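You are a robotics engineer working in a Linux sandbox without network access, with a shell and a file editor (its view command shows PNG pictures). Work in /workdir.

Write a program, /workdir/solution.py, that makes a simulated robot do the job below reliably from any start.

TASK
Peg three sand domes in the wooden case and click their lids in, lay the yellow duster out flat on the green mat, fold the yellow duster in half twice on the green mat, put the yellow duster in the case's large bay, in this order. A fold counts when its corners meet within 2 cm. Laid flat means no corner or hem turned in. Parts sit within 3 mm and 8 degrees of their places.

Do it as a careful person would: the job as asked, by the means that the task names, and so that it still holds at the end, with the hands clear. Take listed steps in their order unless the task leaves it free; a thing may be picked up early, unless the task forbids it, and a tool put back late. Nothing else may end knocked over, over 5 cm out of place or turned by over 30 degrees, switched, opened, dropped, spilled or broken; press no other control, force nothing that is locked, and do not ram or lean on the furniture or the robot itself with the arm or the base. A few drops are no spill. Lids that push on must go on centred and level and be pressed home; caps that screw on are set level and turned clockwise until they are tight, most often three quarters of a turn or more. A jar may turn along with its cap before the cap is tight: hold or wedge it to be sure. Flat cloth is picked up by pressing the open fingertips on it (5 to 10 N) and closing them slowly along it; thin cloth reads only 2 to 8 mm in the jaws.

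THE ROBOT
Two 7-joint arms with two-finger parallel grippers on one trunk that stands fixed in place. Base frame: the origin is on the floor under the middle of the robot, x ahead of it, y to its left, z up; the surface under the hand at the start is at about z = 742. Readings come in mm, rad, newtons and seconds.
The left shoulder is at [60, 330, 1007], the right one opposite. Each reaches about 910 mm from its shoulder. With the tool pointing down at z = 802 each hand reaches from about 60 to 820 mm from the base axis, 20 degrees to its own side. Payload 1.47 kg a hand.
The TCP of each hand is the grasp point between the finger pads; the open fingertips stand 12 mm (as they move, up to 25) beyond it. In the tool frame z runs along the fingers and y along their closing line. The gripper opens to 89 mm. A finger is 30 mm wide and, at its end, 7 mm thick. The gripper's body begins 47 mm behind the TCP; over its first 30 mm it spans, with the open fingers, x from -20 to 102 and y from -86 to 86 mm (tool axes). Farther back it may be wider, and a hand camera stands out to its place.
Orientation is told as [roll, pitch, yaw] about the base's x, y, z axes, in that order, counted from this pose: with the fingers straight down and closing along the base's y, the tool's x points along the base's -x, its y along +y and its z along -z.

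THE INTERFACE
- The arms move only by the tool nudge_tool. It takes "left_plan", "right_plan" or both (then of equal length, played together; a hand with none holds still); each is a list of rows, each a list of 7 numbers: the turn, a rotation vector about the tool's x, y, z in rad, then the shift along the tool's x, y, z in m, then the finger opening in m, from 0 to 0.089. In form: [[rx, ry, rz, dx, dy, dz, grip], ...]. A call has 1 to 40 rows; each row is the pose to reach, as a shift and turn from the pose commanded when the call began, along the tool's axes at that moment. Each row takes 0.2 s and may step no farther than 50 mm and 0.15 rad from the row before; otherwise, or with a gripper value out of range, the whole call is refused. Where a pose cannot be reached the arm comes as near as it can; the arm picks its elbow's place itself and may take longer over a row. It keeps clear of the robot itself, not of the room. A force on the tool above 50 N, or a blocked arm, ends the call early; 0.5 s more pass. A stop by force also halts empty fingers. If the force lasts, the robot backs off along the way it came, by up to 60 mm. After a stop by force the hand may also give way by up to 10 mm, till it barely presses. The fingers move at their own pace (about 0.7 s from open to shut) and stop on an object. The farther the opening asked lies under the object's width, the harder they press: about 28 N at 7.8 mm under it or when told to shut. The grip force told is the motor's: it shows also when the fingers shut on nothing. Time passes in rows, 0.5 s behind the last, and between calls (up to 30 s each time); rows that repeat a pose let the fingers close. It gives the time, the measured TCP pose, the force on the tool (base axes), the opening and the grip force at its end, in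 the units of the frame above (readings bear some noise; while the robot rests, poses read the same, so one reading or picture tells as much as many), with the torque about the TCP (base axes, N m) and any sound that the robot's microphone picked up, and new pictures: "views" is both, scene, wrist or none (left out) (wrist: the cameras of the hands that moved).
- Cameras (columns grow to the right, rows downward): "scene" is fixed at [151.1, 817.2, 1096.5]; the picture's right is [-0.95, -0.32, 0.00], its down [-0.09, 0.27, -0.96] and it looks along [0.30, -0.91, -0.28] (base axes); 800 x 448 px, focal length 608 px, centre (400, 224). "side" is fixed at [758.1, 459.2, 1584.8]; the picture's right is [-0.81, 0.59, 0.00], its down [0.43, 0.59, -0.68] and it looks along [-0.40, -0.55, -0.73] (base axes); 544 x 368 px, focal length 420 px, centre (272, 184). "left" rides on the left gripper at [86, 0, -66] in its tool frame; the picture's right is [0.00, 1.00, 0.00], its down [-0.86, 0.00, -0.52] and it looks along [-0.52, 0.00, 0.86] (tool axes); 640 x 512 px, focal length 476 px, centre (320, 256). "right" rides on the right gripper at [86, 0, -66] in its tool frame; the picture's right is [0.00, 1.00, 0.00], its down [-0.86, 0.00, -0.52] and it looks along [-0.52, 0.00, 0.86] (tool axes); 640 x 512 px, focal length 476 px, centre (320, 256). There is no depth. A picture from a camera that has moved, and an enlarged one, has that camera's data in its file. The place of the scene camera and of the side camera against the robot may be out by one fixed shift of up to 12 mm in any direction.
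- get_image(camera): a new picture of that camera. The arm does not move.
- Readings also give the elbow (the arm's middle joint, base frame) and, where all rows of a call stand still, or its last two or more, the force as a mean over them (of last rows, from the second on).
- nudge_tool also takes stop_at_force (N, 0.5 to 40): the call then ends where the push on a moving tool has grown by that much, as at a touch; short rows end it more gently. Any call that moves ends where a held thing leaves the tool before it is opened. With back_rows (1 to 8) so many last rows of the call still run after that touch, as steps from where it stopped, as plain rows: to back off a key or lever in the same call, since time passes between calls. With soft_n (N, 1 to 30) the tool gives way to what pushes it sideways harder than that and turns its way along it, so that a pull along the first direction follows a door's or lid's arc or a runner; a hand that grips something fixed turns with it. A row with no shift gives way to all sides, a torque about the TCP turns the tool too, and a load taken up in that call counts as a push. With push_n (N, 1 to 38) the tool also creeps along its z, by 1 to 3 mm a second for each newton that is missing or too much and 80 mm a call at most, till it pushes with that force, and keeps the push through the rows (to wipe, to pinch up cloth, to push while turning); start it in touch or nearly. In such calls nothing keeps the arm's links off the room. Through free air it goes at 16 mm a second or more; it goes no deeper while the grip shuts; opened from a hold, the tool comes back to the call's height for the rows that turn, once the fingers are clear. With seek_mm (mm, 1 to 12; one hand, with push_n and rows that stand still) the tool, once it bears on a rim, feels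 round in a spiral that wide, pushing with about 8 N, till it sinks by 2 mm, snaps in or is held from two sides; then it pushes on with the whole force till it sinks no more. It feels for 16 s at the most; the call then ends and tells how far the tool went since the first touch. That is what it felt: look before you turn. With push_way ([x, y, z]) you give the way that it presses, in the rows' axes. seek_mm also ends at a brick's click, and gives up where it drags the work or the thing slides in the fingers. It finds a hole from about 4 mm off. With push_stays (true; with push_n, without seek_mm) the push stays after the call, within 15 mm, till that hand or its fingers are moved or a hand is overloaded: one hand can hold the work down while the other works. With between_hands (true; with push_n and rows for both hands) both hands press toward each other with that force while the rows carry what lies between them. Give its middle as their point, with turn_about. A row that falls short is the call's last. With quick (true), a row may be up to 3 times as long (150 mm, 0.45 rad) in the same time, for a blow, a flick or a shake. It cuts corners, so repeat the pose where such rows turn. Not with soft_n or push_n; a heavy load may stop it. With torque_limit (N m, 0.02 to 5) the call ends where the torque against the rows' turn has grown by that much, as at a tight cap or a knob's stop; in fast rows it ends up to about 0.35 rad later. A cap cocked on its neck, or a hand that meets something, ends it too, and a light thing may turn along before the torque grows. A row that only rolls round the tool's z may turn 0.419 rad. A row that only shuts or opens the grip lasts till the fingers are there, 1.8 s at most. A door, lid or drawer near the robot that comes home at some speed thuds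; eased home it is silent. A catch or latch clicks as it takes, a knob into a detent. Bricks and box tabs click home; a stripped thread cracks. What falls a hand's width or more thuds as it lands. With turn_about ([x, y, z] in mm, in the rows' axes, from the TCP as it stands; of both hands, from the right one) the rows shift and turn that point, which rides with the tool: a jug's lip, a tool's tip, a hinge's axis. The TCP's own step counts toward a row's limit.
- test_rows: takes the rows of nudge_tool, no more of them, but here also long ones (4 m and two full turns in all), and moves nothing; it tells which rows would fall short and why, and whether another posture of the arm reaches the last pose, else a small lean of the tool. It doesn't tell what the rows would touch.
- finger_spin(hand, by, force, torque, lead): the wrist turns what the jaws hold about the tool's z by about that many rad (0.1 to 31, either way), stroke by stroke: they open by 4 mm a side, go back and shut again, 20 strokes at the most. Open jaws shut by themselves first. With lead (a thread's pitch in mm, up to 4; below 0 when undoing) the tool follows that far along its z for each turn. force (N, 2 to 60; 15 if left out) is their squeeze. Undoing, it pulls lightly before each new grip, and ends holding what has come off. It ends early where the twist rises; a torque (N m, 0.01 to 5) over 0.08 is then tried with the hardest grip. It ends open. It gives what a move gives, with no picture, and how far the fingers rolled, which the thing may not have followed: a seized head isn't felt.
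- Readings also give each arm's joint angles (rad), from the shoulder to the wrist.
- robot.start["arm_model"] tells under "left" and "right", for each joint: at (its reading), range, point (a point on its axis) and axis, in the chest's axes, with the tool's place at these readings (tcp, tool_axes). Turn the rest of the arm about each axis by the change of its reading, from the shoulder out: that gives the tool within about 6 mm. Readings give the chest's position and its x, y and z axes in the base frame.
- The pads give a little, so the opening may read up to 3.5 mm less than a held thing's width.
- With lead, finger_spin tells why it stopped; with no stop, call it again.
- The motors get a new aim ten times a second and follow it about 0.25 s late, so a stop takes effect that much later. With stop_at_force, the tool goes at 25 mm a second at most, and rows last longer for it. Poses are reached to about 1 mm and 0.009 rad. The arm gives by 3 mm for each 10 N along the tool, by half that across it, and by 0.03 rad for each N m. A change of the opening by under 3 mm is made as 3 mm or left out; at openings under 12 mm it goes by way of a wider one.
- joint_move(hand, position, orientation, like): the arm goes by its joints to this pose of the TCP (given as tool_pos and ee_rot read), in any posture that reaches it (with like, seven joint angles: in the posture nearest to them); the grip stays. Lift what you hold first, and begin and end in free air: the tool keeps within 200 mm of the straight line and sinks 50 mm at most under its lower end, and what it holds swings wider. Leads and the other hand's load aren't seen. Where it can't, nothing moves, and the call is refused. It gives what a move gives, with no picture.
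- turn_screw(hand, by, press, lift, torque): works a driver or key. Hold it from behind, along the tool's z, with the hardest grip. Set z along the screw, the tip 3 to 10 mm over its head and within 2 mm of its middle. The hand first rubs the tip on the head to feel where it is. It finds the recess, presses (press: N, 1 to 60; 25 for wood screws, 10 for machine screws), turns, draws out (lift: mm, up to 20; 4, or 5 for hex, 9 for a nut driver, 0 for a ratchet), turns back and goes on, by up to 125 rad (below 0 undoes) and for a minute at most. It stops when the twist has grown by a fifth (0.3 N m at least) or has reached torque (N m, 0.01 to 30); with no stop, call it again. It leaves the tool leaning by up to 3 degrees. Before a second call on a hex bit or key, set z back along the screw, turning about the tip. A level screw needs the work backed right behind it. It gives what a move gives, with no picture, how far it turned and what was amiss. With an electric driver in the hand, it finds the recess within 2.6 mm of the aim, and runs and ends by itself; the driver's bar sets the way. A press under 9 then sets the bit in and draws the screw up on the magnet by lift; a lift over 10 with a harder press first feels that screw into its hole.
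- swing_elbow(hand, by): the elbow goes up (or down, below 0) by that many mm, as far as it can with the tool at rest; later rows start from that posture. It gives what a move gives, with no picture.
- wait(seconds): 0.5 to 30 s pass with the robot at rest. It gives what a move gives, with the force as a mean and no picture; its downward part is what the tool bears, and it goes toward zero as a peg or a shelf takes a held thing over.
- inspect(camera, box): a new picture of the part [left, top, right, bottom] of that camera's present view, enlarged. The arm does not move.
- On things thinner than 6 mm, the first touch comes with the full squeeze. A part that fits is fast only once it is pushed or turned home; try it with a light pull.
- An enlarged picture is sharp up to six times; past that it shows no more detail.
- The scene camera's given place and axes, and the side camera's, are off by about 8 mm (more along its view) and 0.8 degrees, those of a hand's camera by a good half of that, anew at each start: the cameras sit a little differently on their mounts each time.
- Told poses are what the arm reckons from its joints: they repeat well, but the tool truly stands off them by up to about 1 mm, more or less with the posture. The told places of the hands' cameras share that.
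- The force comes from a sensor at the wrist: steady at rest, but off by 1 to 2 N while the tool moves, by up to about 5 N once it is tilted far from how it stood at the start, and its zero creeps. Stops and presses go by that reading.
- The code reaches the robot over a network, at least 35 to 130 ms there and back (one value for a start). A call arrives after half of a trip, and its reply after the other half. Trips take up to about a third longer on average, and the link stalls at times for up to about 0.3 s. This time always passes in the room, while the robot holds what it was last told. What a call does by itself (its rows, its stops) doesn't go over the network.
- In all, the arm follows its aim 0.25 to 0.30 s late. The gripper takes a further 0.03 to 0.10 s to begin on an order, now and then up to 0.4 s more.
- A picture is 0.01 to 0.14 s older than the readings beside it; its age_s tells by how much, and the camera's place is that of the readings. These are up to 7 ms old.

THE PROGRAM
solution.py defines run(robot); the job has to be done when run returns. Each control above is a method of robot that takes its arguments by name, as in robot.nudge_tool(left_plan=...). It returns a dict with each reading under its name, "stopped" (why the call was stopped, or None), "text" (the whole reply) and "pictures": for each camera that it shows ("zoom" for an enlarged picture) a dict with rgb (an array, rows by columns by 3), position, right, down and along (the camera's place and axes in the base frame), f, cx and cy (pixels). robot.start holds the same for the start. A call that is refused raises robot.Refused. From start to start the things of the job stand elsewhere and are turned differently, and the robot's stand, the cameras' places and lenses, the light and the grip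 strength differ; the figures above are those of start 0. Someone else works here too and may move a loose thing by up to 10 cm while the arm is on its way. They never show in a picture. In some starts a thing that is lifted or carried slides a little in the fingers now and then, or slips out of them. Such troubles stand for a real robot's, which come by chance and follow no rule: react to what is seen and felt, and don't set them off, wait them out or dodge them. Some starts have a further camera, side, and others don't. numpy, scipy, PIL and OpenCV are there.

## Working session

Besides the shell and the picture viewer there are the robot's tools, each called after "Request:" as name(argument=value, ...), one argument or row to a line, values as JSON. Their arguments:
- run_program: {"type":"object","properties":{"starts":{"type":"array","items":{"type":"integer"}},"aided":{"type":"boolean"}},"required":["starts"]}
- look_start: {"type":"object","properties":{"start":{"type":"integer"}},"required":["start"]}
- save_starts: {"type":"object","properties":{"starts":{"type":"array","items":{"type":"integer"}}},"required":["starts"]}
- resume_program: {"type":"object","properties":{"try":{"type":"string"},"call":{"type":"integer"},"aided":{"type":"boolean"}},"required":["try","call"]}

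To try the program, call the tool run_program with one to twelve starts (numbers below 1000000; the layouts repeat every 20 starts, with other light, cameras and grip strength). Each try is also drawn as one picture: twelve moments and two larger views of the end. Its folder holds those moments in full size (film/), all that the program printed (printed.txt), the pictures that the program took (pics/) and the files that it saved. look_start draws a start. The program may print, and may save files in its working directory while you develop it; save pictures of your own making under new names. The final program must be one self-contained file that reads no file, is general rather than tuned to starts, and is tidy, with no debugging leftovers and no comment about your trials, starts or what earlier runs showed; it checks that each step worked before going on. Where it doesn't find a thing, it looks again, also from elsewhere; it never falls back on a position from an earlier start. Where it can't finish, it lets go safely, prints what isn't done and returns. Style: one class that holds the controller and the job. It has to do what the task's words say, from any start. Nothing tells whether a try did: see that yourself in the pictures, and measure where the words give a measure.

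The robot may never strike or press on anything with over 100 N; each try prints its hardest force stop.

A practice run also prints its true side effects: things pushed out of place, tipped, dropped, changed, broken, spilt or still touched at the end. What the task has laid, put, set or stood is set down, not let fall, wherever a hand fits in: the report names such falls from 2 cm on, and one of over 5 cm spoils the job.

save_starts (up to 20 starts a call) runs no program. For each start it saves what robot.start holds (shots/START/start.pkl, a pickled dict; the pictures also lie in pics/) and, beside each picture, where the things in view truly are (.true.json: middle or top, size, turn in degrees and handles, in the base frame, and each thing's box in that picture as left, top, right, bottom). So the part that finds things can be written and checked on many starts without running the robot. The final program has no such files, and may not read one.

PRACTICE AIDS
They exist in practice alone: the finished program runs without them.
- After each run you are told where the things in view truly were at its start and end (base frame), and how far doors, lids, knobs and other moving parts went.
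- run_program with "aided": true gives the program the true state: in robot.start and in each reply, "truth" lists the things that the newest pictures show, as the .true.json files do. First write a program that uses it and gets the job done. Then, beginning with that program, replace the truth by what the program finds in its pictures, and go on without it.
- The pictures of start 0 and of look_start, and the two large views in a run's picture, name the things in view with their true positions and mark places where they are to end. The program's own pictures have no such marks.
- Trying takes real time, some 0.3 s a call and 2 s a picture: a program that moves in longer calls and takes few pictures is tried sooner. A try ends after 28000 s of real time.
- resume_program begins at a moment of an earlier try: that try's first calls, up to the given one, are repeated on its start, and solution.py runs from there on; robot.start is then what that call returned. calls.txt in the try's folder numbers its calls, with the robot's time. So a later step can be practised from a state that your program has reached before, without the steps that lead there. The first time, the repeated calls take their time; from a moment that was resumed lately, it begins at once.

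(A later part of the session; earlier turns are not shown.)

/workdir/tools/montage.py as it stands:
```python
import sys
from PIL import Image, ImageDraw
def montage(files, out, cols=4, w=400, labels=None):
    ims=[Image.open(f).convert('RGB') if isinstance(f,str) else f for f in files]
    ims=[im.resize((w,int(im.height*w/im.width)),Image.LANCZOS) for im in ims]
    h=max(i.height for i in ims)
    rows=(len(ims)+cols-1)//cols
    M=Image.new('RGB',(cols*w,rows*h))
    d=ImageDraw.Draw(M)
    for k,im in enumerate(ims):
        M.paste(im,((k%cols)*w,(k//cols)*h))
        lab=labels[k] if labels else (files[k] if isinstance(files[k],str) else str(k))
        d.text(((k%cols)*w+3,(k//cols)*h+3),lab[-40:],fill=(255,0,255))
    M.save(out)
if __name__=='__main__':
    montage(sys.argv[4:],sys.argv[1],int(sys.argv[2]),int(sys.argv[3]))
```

```bash
cd /workdir; for d in runs/047*; do echo == ${d##*_}; grep -E "MODE|FLAT|GAPS (freed|ironed|raw|fold2|bay|released|fold1)|lower|TROUBLE|RELAY|RUCKS|MISS astride|FOLDED" $d/log.txt | grep -v TRUE | sed -E "s/MODE.*'cant': ([0-9.]+).*/cant \1/; s/array//g; s/  +/ /g; s/\.0([],])/\1/g; s/, /,/g" | cut -c1-130; done 2>/dev/null
```

```text
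== start120
 34.4 cant 0.09
 428.5 TROUBLE stopped in row 8 (right hand): the held thing left the tool; the commanded pose is now the measured one
 456.8 TROUBLE stopped in row 11 (right hand): the held thing left the tool; the commanded pose is now the measured one
 474.8 TROUBLE stopped in row 8 (right hand): the held thing left the tool; the commanded pose is now the measured one
 494.6 TROUBLE stopped in row 14 (right hand): the held thing left the tool; the commanded pose is now the measured one
 538.6 TROUBLE stopped in row 6 (left hand): the arm was blocked; the commanded pose is now the measured one
 565.6 TROUBLE stopped in row 13 (right hand): the held thing left the tool; the commanded pose is now the measured one
 617.0 TROUBLE stopped in row 6 (left hand): the held thing left the tool; the commanded pose is now the measured one
== start122
 31.2 cant 0.05
 313.8 FLAT
 351.7 GAPS released [[-167,2,4],[-166,10,1],[171,-2,1],[163,-10,11]] near [9,9,15,15] max 338
 355.5 FOLDED fold1 [330. 156.] over [[7,8],[-2,2]] wavy 7 blunt [7,5,7,1] skew 7 rucks 190
 355.5 GAPS fold1 [[-167,2,4],[-166,10,1],[171,-2,1],[163,-10,11]] near [9,9,15,15] max 338
 355.5 RUCKS right [[-307,-72],[-28,-65],[-21,-54]]
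 367.4 GAPS ironed [[-166,-2,4],[-166,6,1],[172,-6,1],[161,2,11]] near [9,9,17,17] max 338
 370.5 FOLDED fold1 [330. 156.] over [[8,8],[-0,1]] wavy 6 blunt [7,5,9,1] skew 9 rucks 22
 370.5 GAPS fold1 [[-166,-2,4],[-166,6,1],[172,-6,1],[161,2,11]] near [9,9,17,17] max 338
 370.5 RUCKS left [[15,-125],[32,-77],[34,-73]]
 383.0 GAPS ironed [[-165,5,5],[-165,5,1],[171,-9,1],[160,-2,11]] near [4,4,16,16] max 336
 386.1 FOLDED fold1 [330. 156.] over [[8,8],[-0,0]] wavy 6 blunt [4,7,9,1] skew 6 rucks 0
 386.1 GAPS fold1 [[-165,5,5],[-165,5,1],[171,-9,1],[160,-2,11]] near [4,4,16,16] max 336
 432.6 lower [406. -49.] 156 {'left': None,'right': None}
 435.2 lower [406. -49.] 156 {'left': None,'right': None}
 437.4 lower [406. -49.] 156 {'left': None,'right': None}
 437.4 TROUBLE! the lower corners do not lie out
 448.9 cant 0.09
 622.2 FLAT
== start123
 37.0 cant 0.05
 418.8 FLAT
 440.8 RELAY
 452.8 RELAY
 452.8 TROUBLE! the lower corners do not lie out
 463.3 cant 0.09
 575.0 TROUBLE stopped in row 8 (right hand): the force on the tool passed its limit at 50 N (the readings are from after the stop
== start125
 29.9 cant 0.09
 209.1 FLAT
 228.9 TROUBLE! a pinch missed
 234.4 cant 0.05
 237.7 FLAT
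 270.6 GAPS released [[168,4,1],[166,4,3],[-168,-3,2],[-166,-6,1]] near [2,2,3,3] max 335
 274.4 FOLDED fold1 [330. 156.] over [[10,6],[2,0]] wavy 3 blunt [1,2,2,5] skew 2 rucks 0
 274.4 GAPS fold1 [[168,4,1],[166,4,3],[-168,-3,2],[-166,-6,1]] near [2,2,3,3] max 335
 322.0 lower [442. -32.] 159 {'left': [24,-25],'right': [36,-5]}
 329.2 GAPS freed [[-15,-1,1],[45,32,1],[-21,-13,5],[-10,-18,3]] near [14,68,12,12] max 80
 333.6 FOLDED raw [165. 156.] over [[-17,27],[2,9]] wavy 26 blunt [1,2,6,32] skew 8 rucks 243
 333.6 GAPS raw [[-15,-1,1],[45,32,1],[-21,-13,5],[-10,-18,3]] near [14,68,12,12] max 80
 344.2 GAPS ironed [[-12,-2,1],[48,35,1],[-24,-19,1],[-12,-14,2]] near [12,70,14,12] max 90
 355.8 GAPS ironed [[-10,1,1],[49,38,1],[-29,-28,1],[-11,-10,2]] near [11,70,25,11] max 102
 365.3 FOLDED fold2 [165. 156.] over [[4,33],[-3,11]] wavy 22 blunt [16,3,2,20] skew 27 rucks 0
 365.3 GAPS fold2 [[-10,1,1],[49,38,1],[-29,-28,1],[-11,-10,2]] near [11,70,25,11] max 102
 417.2 GAPS freed [[11,-74,7],[95,-34,7],[-64,43,7],[-41,65,7]] near [93,93,32,32] max 177
 420.3 FOLDED bay0 [165. 156.] over [[10,8],[10,-1]] wavy 20 blunt [5,26,6,6] skew 19 rucks 103
 420.3 GAPS bay0 [[11,-74,7],[95,-34,7],[-64,43,7],[-41,65,7]] near [93,93,32,32] max 177
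 432.9 GAPS ironed [[14,-76,7],[98,-36,7],[-68,46,7],[-42,64,7]] near [93,93,32,32] max 185
 437.0 FOLDED bay [165. 156.] over [[15,18],[8,2]] wavy 19 blunt [4,23,6,6] skew 12 rucks 80
 437.0 GAPS bay [[14,-76,7],[98,-36,7],[-68,46,7],[-42,64,7]] near [93,93,32,32] max 185
 437.0 cant 0.09
 634.5 FLAT
== start126
 38.4 cant 0.09
 194.7 FLAT
 225.8 GAPS released [[173,-9,1],[152,-15,4],[-163,8,3],[-163,17,1]] near [22,22,9,9] max 337
 229.6 FOLDED fold1 [330. 156.] over [[6,7],[-0,-3]] wavy 9 blunt [10,4,2,2] skew 5 rucks 175
 229.6 GAPS fold1 [[173,-9,1],[152,-15,4],[-163,8,3],[-163,17,1]] near [22,22,9,9] max 337
 229.6 RUCKS left [[13,-79],[24,-71],[242,-63]]
 242.2 GAPS ironed [[172,-23,1],[150,-27,4],[-160,25,6],[-162,26,1]] near [23,23,5,5] max 337
 245.4 FOLDED fold1 [330. 156.] over [[-1,7],[-0,-2]] wavy 3 blunt [1,3,4,3] skew 7 rucks 59
 245.4 GAPS fold1 [[172,-23,1],[150,-27,4],[-160,25,6],[-162,26,1]] near [23,23,5,5] max 337
 245.4 RUCKS right [[-107,-32],[-98,-29],[-90,-27]]
 258.7 GAPS ironed [[170,-25,1],[157,-24,3],[-162,24,6],[-164,24,1]] near [13,13,5,5] max 338
 262.0 FOLDED fold1 [330. 156.] over [[1,7],[1,-3]] wavy 3 blunt [1,2,3,3] skew 5 rucks 0
 262.0 GAPS fold1 [[170,-25,1],[157,-24,3],[-162,24,6],[-164,24,1]] near [13,13,5,5] max 338
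 308.9 lower [ 365. -190.] 155 {'left': [29,-1],'right': None}
 311.7 lower [ 365. -190.] 155 {'left': [29,-1],'right': None}
 314.1 lower [ 365. -190.] 155 {'left': [29,-1],'right': None}
 320.7 GAPS freed [[-18,-3,2],[34,22,3],[-20,-5,8],[4,-15,3]] near [7,47,7,25] max 61
 324.5 FOLDED raw [165. 156.] over [[-2,-8],[-21,23]] wavy 16 blunt [1,4,12,20] skew 14 rucks 79
 324.5 GAPS raw [[-18,-3,2],[33,22,3],[-18,-3,8],[4,-15,3]] near [6,47,6,25] max 57
 333.5 GAPS ironed [[-15,5,3],[37,30,3],[-27,-19,1],[4,-16,5]] near [27,57,27,28] max 81
 345.1 GAPS ironed [[-3,2,3],[49,28,3],[-48,-20,2],[1,-10,3]] near [14,58,50,14] max 108
 354.7 FOLDED fold2 [165. 156.] over [[5,31],[-8,17]] wavy 15 blunt [14,8,8,17] skew 1 rucks 128
 354.7 GAPS fold2 [[-3,2,3],[49,28,3],[-48,-20,2],[1,-10,3]] near [14,58,50,14] max 108
 401.5 GAPS freed [[41,-52,7],[55,0,9],[-59,44,7],[-37,8,7]] near [53,53,43,43] max 139
 406.4 FOLDED bay0 [165. 156.] over [[31,-17],[-17,8]] wavy 12 blunt [0,13,18,2] skew 10 rucks 872
 406.4 GAPS bay0 [[41,-52,7],[55,0,9],[-59,44,7],[-37,8,7]] near [53,53,43,43] max 139
 419.7 GAPS ironed [[44,-56,7],[66,-12,7],[-66,48,7],[-43,20,7]] near [49,49,36,36] max 151
 423.0 FOLDED bay [165. 156.] over [[32,-5],[13,-14]] wavy 15 blunt [3,23,3,0] skew 14 rucks 730
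 423.0 GAPS bay [[44,-56,7],[66,-12,7],[-66,48,7],[-43,20,7]] near [49,49,36,36] max 151
 423.0 cant 0.05
== start127
 29.1 cant 0.09
 177.4 FLAT
 212.5 GAPS released [[-158,2,5],[-159,-6,1],[176,12,1],[140,-8,4]] near [8,8,41,41] max 335
 216.1 FOLDED fold1 [330. 156.] over [[7,6],[2,-9]] wavy 5 blunt [1,2,4,4] skew 0 rucks 94
 216.1 GAPS fold1 [[-158,2,5],[-159,-6,1],[176,12,1],[140,-8,4]] near [8,8,41,41] max 335
 216.1 RUCKS right [[-50,-48],[-44,-39],[-29,-27]]
 228.4 GAPS ironed [[-162,-10,5],[-162,-17,1],[172,15,1],[152,13,3]] near [8,8,19,19] max 336
 231.7 FOLDED fold1 [330. 156.] over [[9,5],[1,0]] wavy 10 blunt [1,7,4,11] skew 11 rucks 0
 231.7 GAPS fold1 [[-162,-10,5],[-162,-17,1],[172,15,1],[152,13,3]] near [8,8,19,19] max 336
 277.9 lower [394. -89.] 159 {'left': None,'right': [-5,5]}
 280.6 lower [394. -89.] 159 {'left': None,'right': [-7,5]}
 282.9 lower [394. -89.] 159 {'left': None,'right': [-9,5]}
 282.9 TROUBLE! the lower corners do not lie out
 293.3 cant 0.05
 501.8 FLAT
 523.6 RELAY
 534.8 RELAY
 534.8 TROUBLE! the lower corners do not lie out
== start129
 32.4 cant 0.09
 254.1 FLAT
 287.2 GAPS released [[134,-8,11],[-165,-12,1],[-136,18,1],[167,2,1]] near [36,41,41,36] max 332
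 291.7 FOLDED fold1 [312. 165.] over [[5,27],[4,-5]] wavy 23 blunt [26,1,0,8] skew 2 rucks 359
 291.7 GAPS fold1 [[134,-8,11],[-165,-12,1],[-136,18,1],[167,2,1]] near [36,41,41,36] max 332
 291.7 RUCKS right [[-96,-62],[-61,-58],[-27,-52]]
 304.6 GAPS ironed [[138,0,13],[-168,-15,1],[-139,14,1],[168,0,1]] near [32,41,41,32] max 336
 308.7 FOLDED fold1 [312. 165.] over [[4,27],[3,-2]] wavy 22 blunt [25,0,1,6] skew 0 rucks 0
 308.7 GAPS fold1 [[138,0,13],[-168,-15,1],[-139,14,1],[168,0,1]] near [32,41,41,32] max 336
 326.8 MISS astride left 1.5
 369.2 lower [406. -42.] 173 {'left': None,'right': None}
 372.1 lower [406. -42.] 173 {'left': None,'right': None}
 374.5 lower [406. -42.] 173 {'left': None,'right': None}
 374.5 TROUBLE! the lower corners do not lie out
 385.1 cant 0.05
== start131
 27.6 cant 0.05
 494.9 TROUBLE stopped in row 6 (right hand): the force on the tool passed its limit at 50 N (the readings are from after the stop
== start133
 28.9 cant 0.05
 223.4 FLAT
 255.5 GAPS released [[-167,-1,1],[-166,3,4],[167,-3,10],[166,1,1]] near [5,5,10,10] max 334
 259.2 FOLDED fold1 [330. 156.] over [[10,5],[1,-2]] wavy 3 blunt [2,4,2,1] skew 5 rucks 0
 259.2 GAPS fold1 [[-167,-1,1],[-166,3,4],[167,-3,10],[166,1,1]] near [5,5,10,10] max 334
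 308.2 lower [ 381. -135.] 154 {'left': None,'right': None}
 310.7 lower [ 381. -135.] 154 {'left': None,'right': None}
 312.7 lower [ 381. -135.] 154 {'left': None,'right': None}
 312.7 TROUBLE! the lower corners do not lie out
 323.3 cant 0.09
== start134
 29.8 cant 0.09
 470.0 FLAT
 502.6 GAPS released [[-164,-4,4],[-160,-4,5],[164,2,4],[162,7,2]] near [4,4,6,6] max 328
 506.2 FOLDED fold1 [330. 156.] over [[9,1],[1,-4]] wavy 5 blunt [1,4,7,4] skew 3 rucks 64
 506.2 GAPS fold1 [[-164,-4,4],[-160,-4,5],[164,2,4],[162,7,2]] near [4,4,6,6] max 328
 506.2 RUCKS right [[-49,-72],[-35,-58],[-26,-50]]
 518.8 GAPS ironed [[-167,-4,4],[-163,-4,5],[168,2,4],[161,6,3]] near [4,4,8,8] max 335
 522.2 FOLDED fold1 [330. 156.] over [[7,5],[2,-3]] wavy 6 blunt [1,5,6,1] skew 2 rucks 0
 522.2 GAPS fold1 [[-167,-4,4],[-163,-4,5],[168,2,4],[161,6,3]] near [4,4,8,8] max 335
 576.7 lower [429. 7.] 157 {'left': None,'right': None}
 579.5 lower [429. 7.] 157 {'left': None,'right': None}
 581.9 lower [429. 7.] 157 {'left': None,'right': None}
 581.9 TROUBLE! the lower corners do not lie out
== start135
 28.3 cant 0.05
 262.2 FLAT
 284.6 RELAY
 296.7 RELAY
 296.7 TROUBLE! the lower corners do not lie out
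 306.7 cant 0.09
 318.1 TROUBLE a move was refused: it found no way there; nothing moved
 319.1 TROUBLE again a hand fell short of its aim
 320.7 TROUBLE again a hand fell short of its aim
 321.5 TROUBLE again a hand fell short of its aim
 322.3 TROUBLE again a hand fell short of its aim
 618.2 FLAT
== start137
 33.6 cant 0.09
```

```bash
cd /workdir; for s in 125 133 126 134; do echo == $s; awk '/TRUE before/{n++} n==1' runs/047_start$s/log.txt | grep -E "TRUE (before|pinched|leg|look|end|freed)| leg | lifted " | head -24 | sed -E 's/ o\[[^]]*\]//g; s/ ff[0-9.]+//g; s/, /,/g; s/\.[0-9]([],])/\1/g' | cut -c1-150; done; ls runs/047_start133/*.png | xargs -n1 basename | tr '\n' ' '
```

```text
== 125
 274.4   TRUE before [[738,-108,1],[737,-108,3],[403,-115,2],[404,-118,1]]
 293.0 lifted l [421,-136,792] F[0,-0,0] w2.4
 293.0   TRUE pinched [[736,-107,1],[733,-105,3],[415,-133,46],[422,-137,25]]
 306.9 lifted r [425,-241,793] F[0,-1,-0] w2.9
 306.9   TRUE pinched [[732,-111,1],[726,-107,3],[413,-140,42],[424,-148,24]]
 308.7 leg l [433,-146,858] F[0,0,0] w2.4 | r [440,-246,860] F[0,-1,0] w2.9
 308.7   TRUE leg [[710,-112,1],[704,-108,3],[428,-144,112],[438,-151,93]]
 313.1 leg l [370,-62,1082] F[0,0,0] w2.4 | r [380,-164,1081] F[0,-1,-0] w2.9
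 313.1   TRUE leg [[406,-55,22],[393,-25,55],[365,-61,335],[376,-68,317]]
 316.4 leg l [502,-65,1027] F[0,0,-0] w2.4 | r [508,-163,1027] F[-0,-0,-0] w2.9
 316.4   TRUE leg [[463,-52,1],[520,-30,1],[496,-64,281],[506,-70,262]]
 319.9 leg l [550,-69,869] F[-0,0,0] w2.4 | r [555,-164,870] F[0,-1,-0] w2.9
 319.9   TRUE leg [[467,-60,1],[526,-28,1],[544,-68,123],[554,-72,103]]
 322.0 leg l [494,-67,831] F[0,-0,0] w2.4 | r [501,-164,831] F[0,-1,0] w2.9
 322.0   TRUE leg [[467,-60,1],[526,-28,1],[489,-66,84],[500,-71,65]]
 322.0   TRUE look [[467,-60,1],[526,-28,1],[489,-66,84],[500,-71,65]]
 325.6   TRUE end [[467,-60,1],[526,-27,1],[476,-88,38],[487,-93,19]]
 329.2   TRUE freed [[467,-60,1],[527,-27,1],[461,-72,5],[472,-77,3]]
== 133
 259.2   TRUE before [[360,-183,1],[361,-179,4],[694,-185,10],[693,-181,1]]
 276.8 lifted l [379,-199,790] F[-0,-0,-0] w3.1
 276.8   TRUE pinched [[374,-197,36],[377,-198,39],[685,-178,10],[688,-178,1]]
 294.5 lifted r [378,-312,794] F[-0,-0,-0] w3.1
 294.5   TRUE pinched [[373,-206,34],[375,-206,37],[678,-181,10],[685,-183,1]]
 296.1 leg l [389,-209,860] F[0,-0,-0] w3.1 | r [392,-306,860] F[-0,-0,-0] w2.9
 296.1   TRUE leg [[386,-210,104],[388,-210,107],[651,-183,9],[658,-185,1]]
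 300.2 leg l [313,-165,1080] F[0,-0,-0] w3.1 | r [315,-261,1082] F[-0,0,-0] w2.9
 300.2   TRUE leg [[310,-164,325],[313,-165,328],[357,-206,35],[343,-223,9]]
 303.0 leg l [442,-167,1026] F[0,-0,0] w3.1 | r [445,-262,1028] F[-0,0,0] w2.9
 303.0   TRUE leg [[439,-168,271],[441,-167,273],[467,-203,1],[386,-221,1]]
 306.4 leg l [488,-167,870] F[0,-0,0] w3.1 | r [492,-263,870] F[-0,-0,0] w2.9
 306.4   TRUE leg [[486,-168,114],[488,-168,117],[461,-209,1],[387,-225,1]]
 308.2 leg l [436,-167,830] F[0,-0,0] w3.1 | r [438,-263,832] F[-0,0,0] w2.9
 308.2   TRUE leg [[433,-168,75],[435,-168,78],[454,-210,1],[382,-232,1]]
 308.2   TRUE look [[434,-168,75],[436,-168,78],[454,-210,1],[382,-232,1]]
 310.7   TRUE look [[416,-167,68],[418,-167,71],[445,-213,1],[375,-239,1]]
 312.7   TRUE look [[397,-166,69],[399,-166,72],[432,-217,1],[366,-247,1]]
 342.5 lifted r [519,-306,797] F[-0,0,0] w2.4
 371.1 lifted l [492,-381,789] F[0,-0,1] w6.5 | r [619,-467,793] F[-0,-0,0] w4.1
 404.7 lifted r [334,-288,794] F[-0,-0,0] w6.0
 438.4 lifted r [635,-504,795] F[-0,-0,-0] w4.8
 468.6 lifted r [643,-506,794] F[-0,-0,0] w3.6
 501.3 lifted r [683,-469,797] F[-0,-0,0] w2.9
== 126
 262.0   TRUE before [[701,-268,1],[688,-267,3],[369,-219,6],[367,-219,1]]
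 280.2 lifted l [381,-243,791] F[0,0,0] w3.9
 280.2   TRUE pinched [[699,-267,1],[687,-266,3],[370,-233,35],[376,-238,25]]
 294.3 lifted r [371,-354,794] F[0,-0,-0] w2.9
 294.3   TRUE pinched [[693,-264,1],[680,-263,3],[369,-240,29],[377,-248,22]]
 296.2 leg l [392,-252,858] F[0,0,0] w3.9 | r [385,-349,859] F[-0,-0,0] w2.9
 296.2   TRUE leg [[673,-261,1],[660,-259,3],[383,-245,99],[390,-253,91]]
 300.3 leg l [297,-218,1078] F[0,0,-0] w3.9 | r [299,-317,1078] F[-0,0,0] w2.9
 300.3   TRUE leg [[290,-186,37],[290,-183,55],[290,-210,319],[297,-218,311]]
 303.3 leg l [426,-221,1024] F[0,0,0] w3.9 | r [429,-317,1025] F[0,0,0] w2.9
 303.3   TRUE leg [[389,-192,1],[441,-173,1],[416,-214,265],[423,-221,257]]
 306.9 leg l [471,-221,869] F[-0,-0,0] w3.9 | r [477,-317,870] F[0,-0,0] w2.9
 306.9   TRUE leg [[391,-196,1],[441,-171,1],[462,-215,110],[470,-221,102]]
 308.9 leg l [421,-219,830] F[0,0,0] w3.9 | r [424,-317,831] F[0,-0,0] w2.9
 308.9   TRUE leg [[391,-196,1],[441,-171,1],[411,-213,72],[418,-220,63]]
 308.9   TRUE look [[391,-196,1],[441,-171,1],[411,-213,72],[418,-220,64]]
 311.7   TRUE look [[391,-196,1],[441,-171,1],[394,-213,65],[401,-220,57]]
 314.1   TRUE look [[391,-196,1],[441,-171,1],[377,-213,65],[384,-220,57]]
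 317.1   TRUE end [[390,-196,1],[441,-170,3],[398,-213,26],[406,-221,18]]
 320.7   TRUE freed [[390,-195,2],[441,-170,3],[387,-197,8],[412,-207,3]]
== 134
 522.2   TRUE before [[416,-46,4],[420,-46,5],[751,-39,4],[744,-35,3]]
 545.1 lifted l [435,-68,791] F[0,-0,0] w4.5
 545.1   TRUE pinched [[434,-67,40],[438,-68,39],[751,-39,4],[745,-35,3]]
 562.0 lifted r [439,-170,793] F[0,0,-0] w3.2
 562.0   TRUE pinched [[431,-76,37],[436,-77,37],[750,-43,4],[744,-38,4]]
 563.8 leg l [445,-77,859] F[0,-0,0] w4.5 | r [451,-173,859] F[-0,-0,-0] w3.2
 563.8   TRUE leg [[446,-77,107],[450,-79,107],[729,-40,4],[723,-36,4]]
 568.1 leg l [357,-26,1081] F[0,-0,0] w4.5 | r [374,-121,1080] F[0,-0,-0] w3.2
 568.1   TRUE leg [[358,-26,329],[363,-28,329],[373,14,40],[379,8,36]]
 571.2 leg l [487,-27,1027] F[0,0,0] w4.5 | r [503,-120,1027] F[0,-0,-0] w3.2
 571.2   TRUE leg [[488,-28,275],[492,-29,275],[505,30,1],[471,10,1]]
 574.6 leg l [535,-30,869] F[0,-0,0] w4.5 | r [544,-124,870] F[-0,0,-0] w3.2
 574.6   TRUE leg [[535,-30,118],[540,-31,118],[505,20,1],[478,-3,1]]
 576.7 leg l [482,-28,830] F[0,0,0] w4.5 | r [489,-123,831] F[0,-0,-0] w3.2
 576.7   TRUE leg [[482,-28,78],[487,-29,78],[506,20,1],[478,-3,1]]
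 576.7   TRUE look [[483,-28,79],[487,-29,78],[506,20,1],[478,-3,1]]
 579.5   TRUE look [[465,-28,71],[469,-29,71],[505,20,1],[478,-4,1]]
 581.9   TRUE look [[447,-27,72],[452,-29,72],[505,20,1],[478,-4,1]]
film.png p01_A_left.png p02_A_right.png p03_B_left.png p04_B_right.png p05_C_left.png p06_C_right.png p07_C_left.png p08_C_right.png p09_over_left.png p10_top_right.png p11_top_right.png p12_top_right.png p13_top_right.png p14_top_right.png p15_top_right.png p16_top_right.png p17_top_right.png p18_corner_left.png p19_corner_right.png p20_fold1_right.png p21_zfold1_right.png p22_zfold1_right.png p23_astride_left.png p24_pinched_left.png p25_astride_right.png p26_pinched_right.png p27_leg.png p28_leg.png p29_leg.png p30_leg.png p31_leg.png p32_corner_left.png p33_corner_right.png p34_corner_left.png p35_corner_right.png p36_corner_left.png p37_corner_right.png p38_top_right.png p39_top_right.png p40_top_right.png p41_top_right.png p42_top_right.png p43_top_right.png p44_top_right.png p45_top_right.png p46_top_right.png p47_top_right.png p48_top_right.png 
```

```bash
cd /workdir; r=runs/047_start133; q=runs/047_start125; python3 tools/montage.py tmp/a.png 4 400 $r/p28_leg.png $r/p29_leg.png $r/p30_leg.png $r/p31_leg.png $(ls $q/*_leg.png | sed -n 2,5p) $r/p32_corner_left.png $r/p33_corner_right.png $(ls $q/*corner_left.png | sed -n 2p) $(ls $q/*raw_right.png | head -1)
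```

```text
(no output)
```

View /workdir/tmp/a.png

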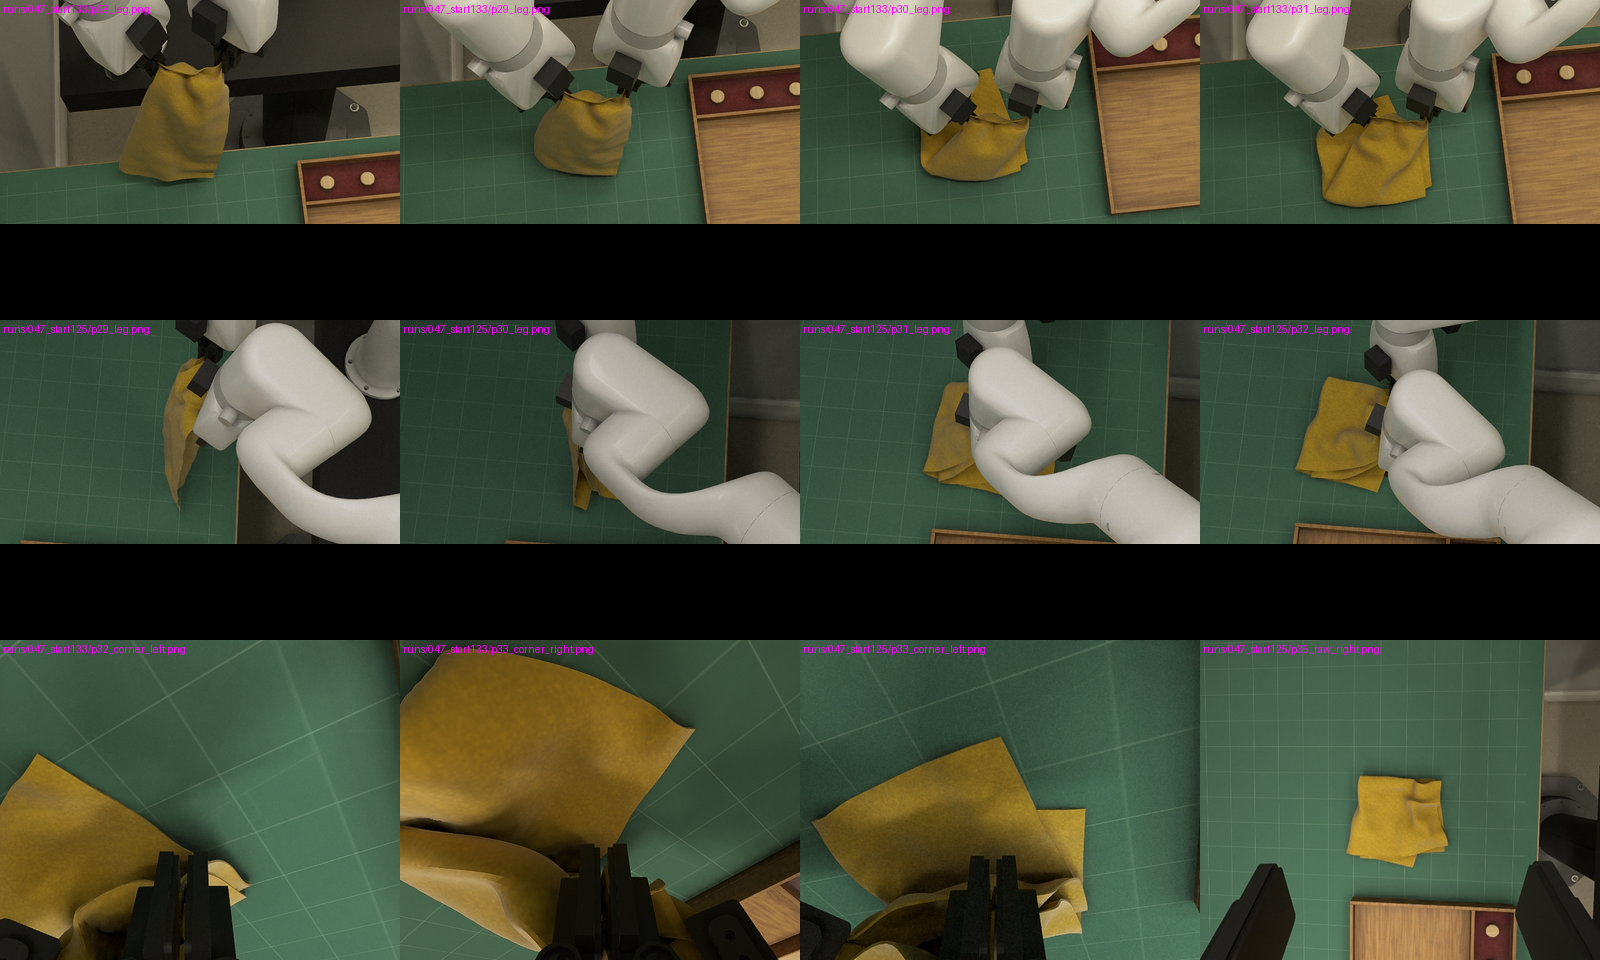

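```bash
cd /workdir; for s in 104 106 107 108 110 111 116 119; do echo == $s; awk '/FOLDED fold1/{n=1} /FOLDED raw/{if(n) exit} n' runs/046_start$s/log.txt | grep -E "TRUE (pinched|end|freed)| corner (left|right)| far | pull | end l| lifted l" | awk '/ pull /{p=$0; next} /end l/{print p} {print}' | sed -E 's/ ff[0-9.]+//g; s/, /,/g; s/\.[0-9]([],])/\1/g; s/ F\[[^]]*\]//g; s/  +/ /g' | cut -c1-150; done; ls runs/046_start111/*.png | xargs -n1 basename | tr '\n' ' ' | cut -c1-1500
```

```text
== 104
 246.5 corner left 27 80 [ 342. -171.] [ 344. -170.]
 257.6 lifted l [361,-190,793] o[-6.95,-0.07,0.05] w2.9
 257.6 TRUE pinched [[679,-177,1],[677,-175,3],[370,-197,55],[360,-190,26]]
 261.5 corner right 27 80 [ 342. -329.] [ 338. -324.]
 270.8 TRUE pinched [[664,-173,1],[658,-170,3],[357,-201,54],[361,-201,22]]
 280.5 far left [ 681. -176.] [ 665.19664539 -170.11651186]
 280.5 far right [ 680. -335.] [ 664.88468544 -331.87514138]
 284.0 pull 3.9 8.3 [2,3]
 284.0 end l [651,-203,784] o[-3.93,0,-0.89] w2.6 | r [652,-295,786] o[-5.51,-0.05,0.86] w3.2
 284.0 TRUE end [[663,-173,1],[657,-169,3],[641,-190,40],[653,-223,30]]
 288.0 TRUE freed [[666,-176,1],[660,-173,4],[673,-194,1],[657,-207,39]]
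== 106
 323.4 corner left 27 80 [ 301. -242.] [ 302. -240.]
 332.5 lifted l [324,-256,790] o[-6.92,-0.06,0.05] w3.1
 332.5 TRUE pinched [[632,-218,1],[626,-216,4],[321,-255,43],[318,-253,28]]
 337.1 corner right 27 80 [ 324. -396.] [ 312. -392.]
 347.1 TRUE pinched [[627,-217,1],[621,-215,4],[317,-260,37],[319,-263,22]]
 357.2 far left [ 633. -214.] [ 626.70537903 -210.88123435]
 357.2 far right [ 659. -367.] [ 651.27626477 -369.65719845]
 360.8 pull 1.3 0.0 [2,2]
 360.8 end l [618,-241,785] o[-3.78,0.05,-0.85] w2.8 | r [631,-342,786] o[-5.35,-0,0] w2.5
 360.8 TRUE end [[627,-217,1],[621,-215,4],[618,-244,42],[624,-258,34]]
 365.1 TRUE freed [[627,-216,1],[622,-214,5],[620,-231,32],[619,-238,31]]
== 107
 347.0 corner left 27 80 [ 398. -167.] [ 399. -166.]
 356.1 lifted l [421,-182,791] o[-6.86,-0.07,0.04] w3.1
 356.1 TRUE pinched [[417,-181,40],[410,-175,33],[731,-152,1],[722,-141,1]]
 360.1 corner right 27 80 [ 424. -321.] [ 413. -315.]
 369.9 TRUE pinched [[413,-188,33],[409,-184,23],[726,-152,1],[717,-140,1]]
 380.5 far left [ 735. -143.] None
 380.5 far right [ 752. -296.] [ 741.76316025 -300.67339271]
 384.3 pull 10.8 7.9 [2,2]
 384.3 end l [712,-189,788] o[-3.76,0.45,-0.55] w2.9 | r [725,-265,787] o[-5.34,-0.04,0.75] w2.9
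 384.3 TRUE end [[716,-193,40],[732,-208,35],[724,-151,1],[714,-140,1]]
 388.6 TRUE freed [[732,-146,5],[735,-151,22],[724,-152,1],[714,-140,1]]
== 108
 461.2 corner left 27 80 [ 404. -107.] [ 406. -107.]
 470.1 lifted l [426,-124,790] o[-6.79,-0.07,0.04] w2.8
 470.1 TRUE pinched [[421,-122,24],[416,-118,25],[732,-102,1],[731,-91,1]]
 473.9 corner right 27 80 [ 426. -260.] [ 418. -249.]
 483.3 TRUE pinched [[423,-133,19],[418,-130,18],[725,-100,1],[725,-89,2]]
 493.0 far left [734. -89.] None
 493.0 far right [ 758. -243.] [ 745.84103372 -245.72906307]
 496.9 pull 7.8 17.9 [2,11]
 496.9 end l [721,-129,784] o[-3.79,0,-0.89] w2.8 | r [730,-207,786] o[-5.38,-0.08,0.79] w11.5
 496.9 TRUE end [[725,-146,30],[734,-156,27],[724,-100,1],[724,-88,1]]
 500.9 TRUE freed [[760,-99,9],[736,-128,16],[724,-99,1],[724,-87,1]]
== 110
 341.2 corner left 27 80 [406. -86.] [407. -87.]
 350.4 lifted l [422,-109,792] o[-6.76,-0.07,0.04] w3.2
 350.4 TRUE pinched [[746,-107,1],[742,-104,4],[421,-108,29],[425,-111,26]]
 354.8 corner right 27 80 [ 399. -244.] [ 393. -237.]
 363.6 TRUE pinched [[743,-110,1],[738,-106,4],[420,-118,24],[424,-121,22]]
 374.2 far left [ 748. -104.] None
 374.2 far right [ 738. -262.] [ 730.20142443 -268.58305691]
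 377.9 pull 8.7 23.9 [2,2]
 377.9 end l [723,-149,785] o[-3.97,0.25,-0.79] w2.3 | r [725,-224,784] o[-5.55,-0.04,0.84] w2.9
 377.9 TRUE end [[743,-110,1],[739,-106,4],[729,-164,30],[726,-163,24]]
 382.1 TRUE freed [[743,-111,1],[739,-106,4],[743,-116,18],[736,-132,24]]
== 111
 318.3 corner left 27 80 [423. -48.] [422. -49.]
 326.7 lifted l [439,-71,791] o[-6,-0.07,0.03] w3.5
 326.7 TRUE pinched [[761,-47,4],[754,-43,1],[431,-66,27],[437,-69,33]]
 331.6 corner right 27 80 [ 425. -204.] [ 417. -187.]
 340.5 TRUE pinched [[754,-44,4],[747,-40,1],[431,-76,20],[435,-77,28]]
 350.6 far left [764. -45.] None
 350.6 far right [ 762. -204.] [ 756.27653021 -202.57186504]
 354.3 pull 5.4 23.6 [3,2]
 354.3 end l [745,-87,785] o[-3,0.21,-0.89] w3.3 | r [746,-159,785] o[-5.49,0.01,0.79] w2.0
 354.3 TRUE end [[754,-45,5],[747,-40,1],[753,-105,34],[750,-101,35]]
 358.4 TRUE freed [[755,-46,3],[748,-41,1],[764,-75,43],[752,-72,30]]
== 116
 244.3 corner left 27 80 [411. -96.] [412. -97.]
 259.4 lifted l [426,-120,794] o[-6.78,-0.07,0.04] w3.6
 259.4 TRUE pinched [[747,-108,1],[738,-108,3],[422,-116,38],[422,-117,31]]
 265.6 corner right 27 80 [ 405. -251.] [ 396. -238.]
 275.5 TRUE pinched [[734,-108,1],[725,-108,3],[419,-125,32],[422,-127,25]]
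 285.5 far left [ 748. -107.] [ 734.22264993 -106.71566832]
 285.5 far right [ 743. -264.] [ 725.17562816 -265.79531463]
 289.1 pull 0.1 12.2 [3,2]
 289.1 end l [712,-144,785] o[-3.97,0.15,-0.95] w3.1 | r [714,-223,786] o[-5.54,0,0] w2.8
 289.1 TRUE end [[734,-108,1],[725,-108,3],[713,-151,41],[718,-161,36]]
 293.8 TRUE freed [[734,-108,1],[726,-108,3],[734,-127,19],[731,-136,22]]
== 119
 519.4 corner left 27 80 [ 341. -184.] [ 341. -184.]
 528.3 lifted l [360,-203,791] o[-6.96,-0.06,0.05] w2.4
 528.3 TRUE pinched [[678,-181,1],[676,-192,1],[363,-206,25],[357,-200,28]]
 531.9 corner right 27 80 [ 348. -350.] [ 343. -344.]
 540.9 TRUE pinched [[670,-183,1],[669,-195,1],[363,-216,22],[356,-210,22]]
 550.7 far left [ 687. -188.] None
 550.7 far right [ 688. -342.] [ 676.860859 -347.44162546]
 554.2 pull 4.3 0.1 [1,2]
 554.2 end l [666,-217,787] o[-3,0.15,-0.85] w1.9 | r [664,-317,787] o[-5.46,0,0] w2.4
 554.2 TRUE end [[665,-182,4],[665,-194,3],[665,-233,25],[672,-237,34]]
 558.3 TRUE freed [[666,-182,2],[665,-194,1],[684,-226,11],[692,-203,16]]
film.png p01_A_left.png p02_A_right.png p03_B_left.png p04_B_right.png p05_C_left.png p06_C_right.png p07_C_left.png p08_C_right.png p09_over_left.png p10_top_right.png p11_top_right.png p12_top_right.png p13_top_right.png p14_top_right.png p15_top_right.png p16_top_right.png p17_corner_left.png p18_corner_right.png p19_ironed_right.png p20_ironed_right.png p21_fold1_right.png p22_zfold1_right.png p23_zfold1_right.png p24_astride_left.png p25_pinched_left.png p26_astride_right.png p27_pinched_right.png p28_corner_left.png p29_over_left.png p30_raw_right.png p31_slid_right.png p32_ironed_right.png p33_ironed_right.png p34_fold2_right.png p35_zfold2_right.png p36_astride_left.png p37_pinched_left.png p38_astride_right.png p39_pinched_right.png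 p40_leg.png p41_leg.png p42_leg.png p43_leg.png p44_bay0_left.png p45_zbay0_left.png p46_top_right.png p47_top_right.png p48_top_right.png p49_top_right.png p50_top_right.png p51_top_right.png p52_top_right.png p53_top_right.png p54_top_right.png p55_top_right.png p56_top_right.png 
```

```bash
cd /workdir; python3 tools/montage.py tmp/a.png 4 400 $(for s in 104 106 107 108 110 111 116 119; do ls runs/046_start$s/*_corner_left.png | sed -n 2p; done); for s in 104 106 107 108 110 111 116 119; do grep " pull " runs/046_start$s/log.txt | awk '{printf "%s/%s ", $3,$4} END{print ""}'; done
```

```text
0.5/0.0 6.7/0.0 5.4/2.5 5.6/4.3 6.0/6.1 3.9/8.3 
0.6/0.0 2.4/0.0 2.0/0.0 1.0/0.0 1.1/0.0 1.3/0.0 
0.2/0.0 0.2/0.0 0.7/0.0 6.7/0.0 11.5/2.5 10.8/7.9 
0.3/0.0 4.3/0.0 7.6/1.1 13.8/4.1 14.1/10.9 7.8/17.9 
-0.3/0.0 5.6/0.0 11.7/1.9 16.2/7.4 16.4/15.6 8.7/23.9 
1.5/0.0 7.2/0.0 11.9/2.8 16.6/8.5 13.6/17.0 5.4/23.6 
7.3/0.0 12.7/2.9 7.6/9.0 2.7/12.1 0.1/12.2 0.1/12.2 10.9/0.0 13.5/5.1 5.6/11.7 1.4/13.5 0.3/13.5 0.2/13.5 
-0.7/0.0 0.2/0.0 -0.5/0.0 1.4/0.0 2.7/0.0 4.3/0.1 
```

View /workdir/tmp/a.png

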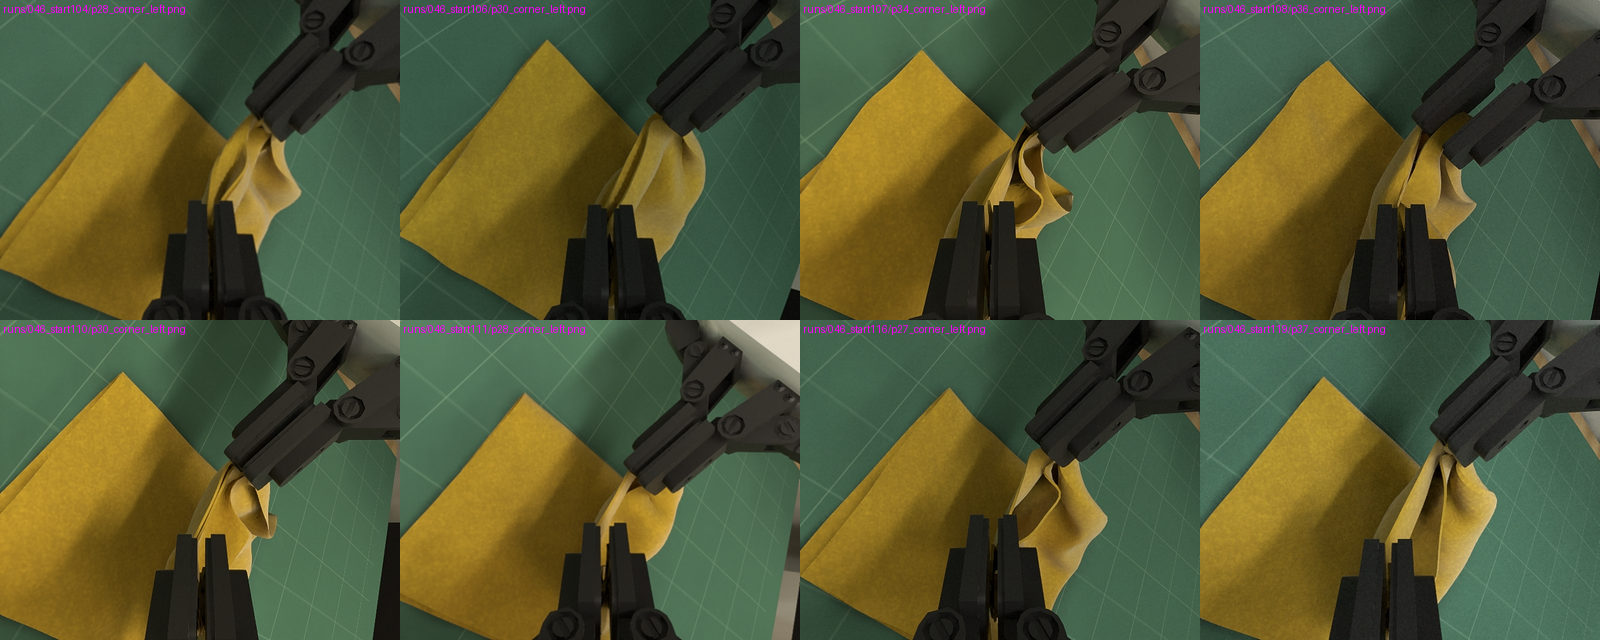

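```bash
cd /workdir; cat src/x_scoop.py src/x_grip.py; sed -n 1,88p src/x_flip.py | cut -c1-170; ls -d runs/0[34]* | sed 's/runs\///' | cut -d_ -f1 | uniq -c | tr '\n' ' '
```

```text
    MODE = dict(film=True, tuck=5, rise=3, grips2=[(20, 66), (24, 74), (28, 82)], grips4=[(26, 76), (30, 84), (36, 88)], inset4=44, drift=0.35, ends=(-1, -1), lean4=0.4, one=False)

    def test(self):
        self.setup('021_start33')
        self.mode = dict(self.MODE)
        self.picture('left')
        self.fold_test(None, 3)

    MODE = dict(film=True, tuck=5, rise=3)

    def stand(self, h, xy, ridge, opening, lean=0.0, cant=np.zeros(2)):
        easy = self.easy_yaw(h, xy)
        yaw = easy + wrap(bearing(ridge) - easy, np.pi)
        pose = self.pose_at(at(xy, TABLE), np.r_[yaw, lean * ridge + cant], opening)
        self.hover({h: opening}, {h: [pose]}, 40)
        return pose

    def squeeze(self, h, corner, into, depth, lean):
        opening = 2 * depth + 12
        pose = self.stand(h, corner + into * (depth - 14.5), into, opening, lean)
        self.gather({h: pose}, {h: opening}, {h: np.zeros(3)})
        self.true_corners('held'); self.zoom(h, self.fingertip(h), 50, 'held')
        self.shift([h], -UP * 18, step=10)
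        self.shift([h], 0, grip=opening, hold=3)
        self.lift([h], 45)
        c = self.true_corners('free'); self.zoom(h, at(corner, TABLE), 50, 'free')
        return c

    def test(self):
        self.setup('021_start33')
        self.mode = dict(self.MODE)
        self.picture('left'); self.picture('right')
        c = self.true_corners('start')
        for depth, lean in ((20, -0.1), (20, -0.1), (26, -0.1)):
            self.log('SQUEEZE', depth, lean)
            c = self.squeeze('right', np.array([max(c[0, 0], c[3, 0]), max(c[0, 1], c[3, 1])]), unit([-1, -1]), depth, lean)
        self.log('SQUEEZE crease')
        c = self.squeeze('right', np.array([366.0, -368]), unit([1, 1]), 22, -0.1)
        self.travel({'right': (*self.view_pose('right', at([520, -290], TABLE), 480, -1.5 * np.pi), 89)}, 860)
        h = 'left'
        pose = self.stand(h, c[2, :2] + [30, -30], np.array([1.0, 0]), 0)
        self.play({h: [(pose.place + UP * 5, pose.attitude, None)]}, step=22)
        self.shift([h], 0, push_n=3, hold=3)
        self.shift([h], np.array([-3.0, -10, 0]), push_n=3, hold=1, step=5)
        self.lift([h], 30)
        c = self.true_corners('shifted')
        for overlap in (5, 5, 3):
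            self.log('MARGIN', overlap)
            spot = self.spot(c[1, :2] + [18, -overlap - 19], 0.0, np.array([0, -1.0]), 38, cant=0.04, anchored=True, spread=True)
            pose = self.stand(h, spot.xy, np.array([1.0, 0]), 38, 0.0, spot.inward * spot.cant)
            try:
                self.pinch({h: spot}, {h: [pose]}, clear=40, tries=1)
            except Trouble as e:
                self.log(e)
            self.true_corners('held'); self.zoom(h, self.fingertip(h), 50, 'held')
            self.shift([h], -UP * 12, step=10)
            self.release({h: spot}, None)
            c = self.true_corners('free')
        self.picture('right', 'top')

    MODE = dict(film=True, tuck=5, rise=3, depth={2: 24, 4: 26})

    def ends_of(self, square, way):
        k = int(np.argmax((square.corners + np.roll(square.corners, -1, 0)) @ way))
        ends = np.roll(square.corners, -k, 0)[:2]
        inward = perp(unit(ends[1] - ends[0]))
        hem = SimpleNamespace(inward=inward, across=perp(inward) * np.sign(perp(inward) @ [-1, 1]),
                              length=square.sides[1 - k % 2::2].mean(), corners={}, into={})
        for h, end, s in zip(HANDS, sorted(ends, key=lambda end: -end @ hem.across), (1, -1)):
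            corner = self.corner_of(square.line, end, -inward, s * hem.across)
            hem.corners[h], hem.into[h] = end if corner is None else corner, unit(inward - s * hem.across)
        hem.breadth = norm(hem.corners['left'] - hem.corners['right'])
        return hem

    def take_corners(self, hem, depth):
        opening = 2 * depth + 20
        level, diagonal, poses = {}, {}, {}
        for h in HANDS:
            easy = self.easy_yaw(h, hem.corners[h])
            tip = at(hem.corners[h] + hem.into[h] * (depth - 14.5), TABLE)
            level[h] = self.pose_at(tip + UP * 25, np.r_[easy + wrap(bearing(-hem.inward) - easy), 0.1 * hem.across * (-1 if h == 'left' else 1)])
            diagonal[h] = self.pose_at(tip, np.r_[easy + wrap(bearing(-hem.into[h]) - easy), -0.08 * hem.into[h]], opening)
        waiting = SimpleNamespace(place=level['right'].place - at(hem.across * 30, 0), attitude=level['right'].attitude)
        self.hover({'left': opening, 'right': 20}, {'left': [diagonal['left']], 'right': [waiting]}, 30)
        self.gather({'left': diagonal['left']}, {'left': opening}, {'left': np.zeros(3)})
        self.play({'left': [(level['left'].place, level['left'].attitude + [0, *(-0.1 * hem.across)], None)]})
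        self.play({'right': [(diagonal['right'].place + UP * 30, diagonal['right'].attitude, opening)]})
        self.gather({'right': diagonal['right']}, {'right': opening}, {'right': np.zeros(3)})
        self.play({h: [(level[h].place, level[h].attitude, None)] for h in HANDS})
        self.true_corners('pinched'); [self.zoom(h, self.fingertip(h), 45, 'pinched') for h in HANDS]
        return {h: level[h].attitude[0] for h in HANDS}

    def go(self, corners, inward, across, way, yaws, inset, turn=0.0, **options):
        tips = {h: np.array([at(corners[h] - s * across * inset + inward * u, z) for u, z in way]) for h, s in zip(HANDS, (1, -1))}
        yaws = {h: yaws[h] + s * turn for h, s in zip(HANDS, (1, -1))}
        leg = self.stance(tips, yaws, {h: np.outer([0, 0.08, -0.08, 0.15, -0.15, 0.3, -0.3, 0.5, -0.5], perp(heading(yaws[h]))) for h in HANDS})
        self.log(self.brief(leg))
        self.carry(leg, **options)

    def flip(self, square):
        hem, far = self.ends_of(square, np.array([-1.0, 0])), self.ends_of(square, np.array([1.0, 0]))
        depth = self.mode['depth'][2]
        yaws = self.take_corners(hem, depth)
        inset, half = 0.707 * (depth - 14.5), hem.length / 2
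        arm = half - 0.707 * depth
        self.go(hem.corners, hem.inward, hem.across, [(45, TABLE + 75), (half - 50, TABLE + 0.8 * arm), (half + 10, TABLE + 0.9 * arm)], yaws, inset, step=25)
        self.true_corners('top'); self.peek(at(square.centre, TABLE + 60), 150, 'leg')
        corners = far.corners
        for way, turn in (([(-80, TABLE + 0.78 * arm), (-48, TABLE + 72)], 0.5), ([(-28, TABLE + 40)], 0.785)):
            self.go(corners, hem.inward, hem.across, way, yaws, inset + 10 * turn, turn, step=20, hold=1)
            seen = {h: self.corner_of(self.outline_seen(h, 'corner'), corners[h], hem.inward, s * hem.across, (30, 30)) for h, s in zip(HANDS, (1, -1))}
            self.log('corners', corners, seen); self.true_corners('look')
            corners = {h: corners[h] if seen[h] is None else seen[h] for h in HANDS}
        self.go(corners, hem.inward, hem.across, [(-20, TABLE + 12)], yaws, 20, 0.785, step=14, hold=1)
        self.say('end', HANDS); self.true_corners('end'); [self.zoom(h, self.fingertip(h), 50, 'end') for h in HANDS]; self.peek(at(square.centre + [80, 0], TABLE + 20), 
        self.shift(HANDS, 0, grip=45, hold=3)
        self.true_corners('open'); [self.zoom(h, self.fingertip(h), 50, 'open') for h in HANDS]
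        self.lift(HANDS, 45)

    def put(self, square):
        inward = heading(self.case[2])
        hem = self.ends_of(square, -inward)
        depth = self.mode['depth'][4]
        yaws = self.take_corners(hem, depth)
        inset, hang = 0.707 * (depth - 14.5), hem.length - 0.707 * depth
        self.go(hem.corners, hem.inward, hem.across, [(25, TABLE + 70), (80, TABLE + hang - 10), (110, TABLE + hang + 50)], yaws, inset, step=25)
        self.true_corners('up'); self.peek(self.fingertip('left') - UP * 80, 110, 'up')
        corners = {h: placed([BAY_OFFSET - hem.length / 2, s * hem.breadth / 2], self.case) for h, s in zip(HANDS, (1, -1))}
        hang += CASE_FLOOR
        for way, step in (([(hem.length - 20, hang + 50)], 25), ([(hem.length + 5, hang + 20), (hem.length - 30, hang - 10)], 15),
                          ([(inset + 45, hang - 70), (inset + 6, CASE_FLOOR + 30), (inset, CASE_FLOOR + 12)], 15)):
            self.go(corners, inward, perp(inward), way, yaws, inset, step=step, hold=2)
            self.true_corners('leg'); self.peek(at(self.case[:2] + [40, 0], TABLE + 60), 130, 'leg')
        self.say('end', HANDS)
        self.shift(HANDS, 0, grip=30, hold=3)
        self.lift(HANDS, 45)

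    def test(self):
        self.setup('021_start33')
        self.mode = dict(self.MODE)
        self.picture('left')
        self.flip(self.show('fold1'))
        square = self.show('fold2'); self.gaps('fold2')
        self.zoom('right', at(square.centre, TABLE), 110, 'zoom2')
        self.put(square)
        self.travel({'left': (*self.view_pose('left', at(self.case[:2] + [37, 0], TABLE), 400, -1.5 * np.pi), 89), 'right': self.rest_pose('right')}, 860)
        self.picture('left', 'bay'); self.gaps('bay')
      1 030       1 031       1 032       1 033       1 034       1 035       1 036       1 037       1 038       1 039       1 040       1 041       1 042      12 043      12 044      12 045      12 046      12 047 
```

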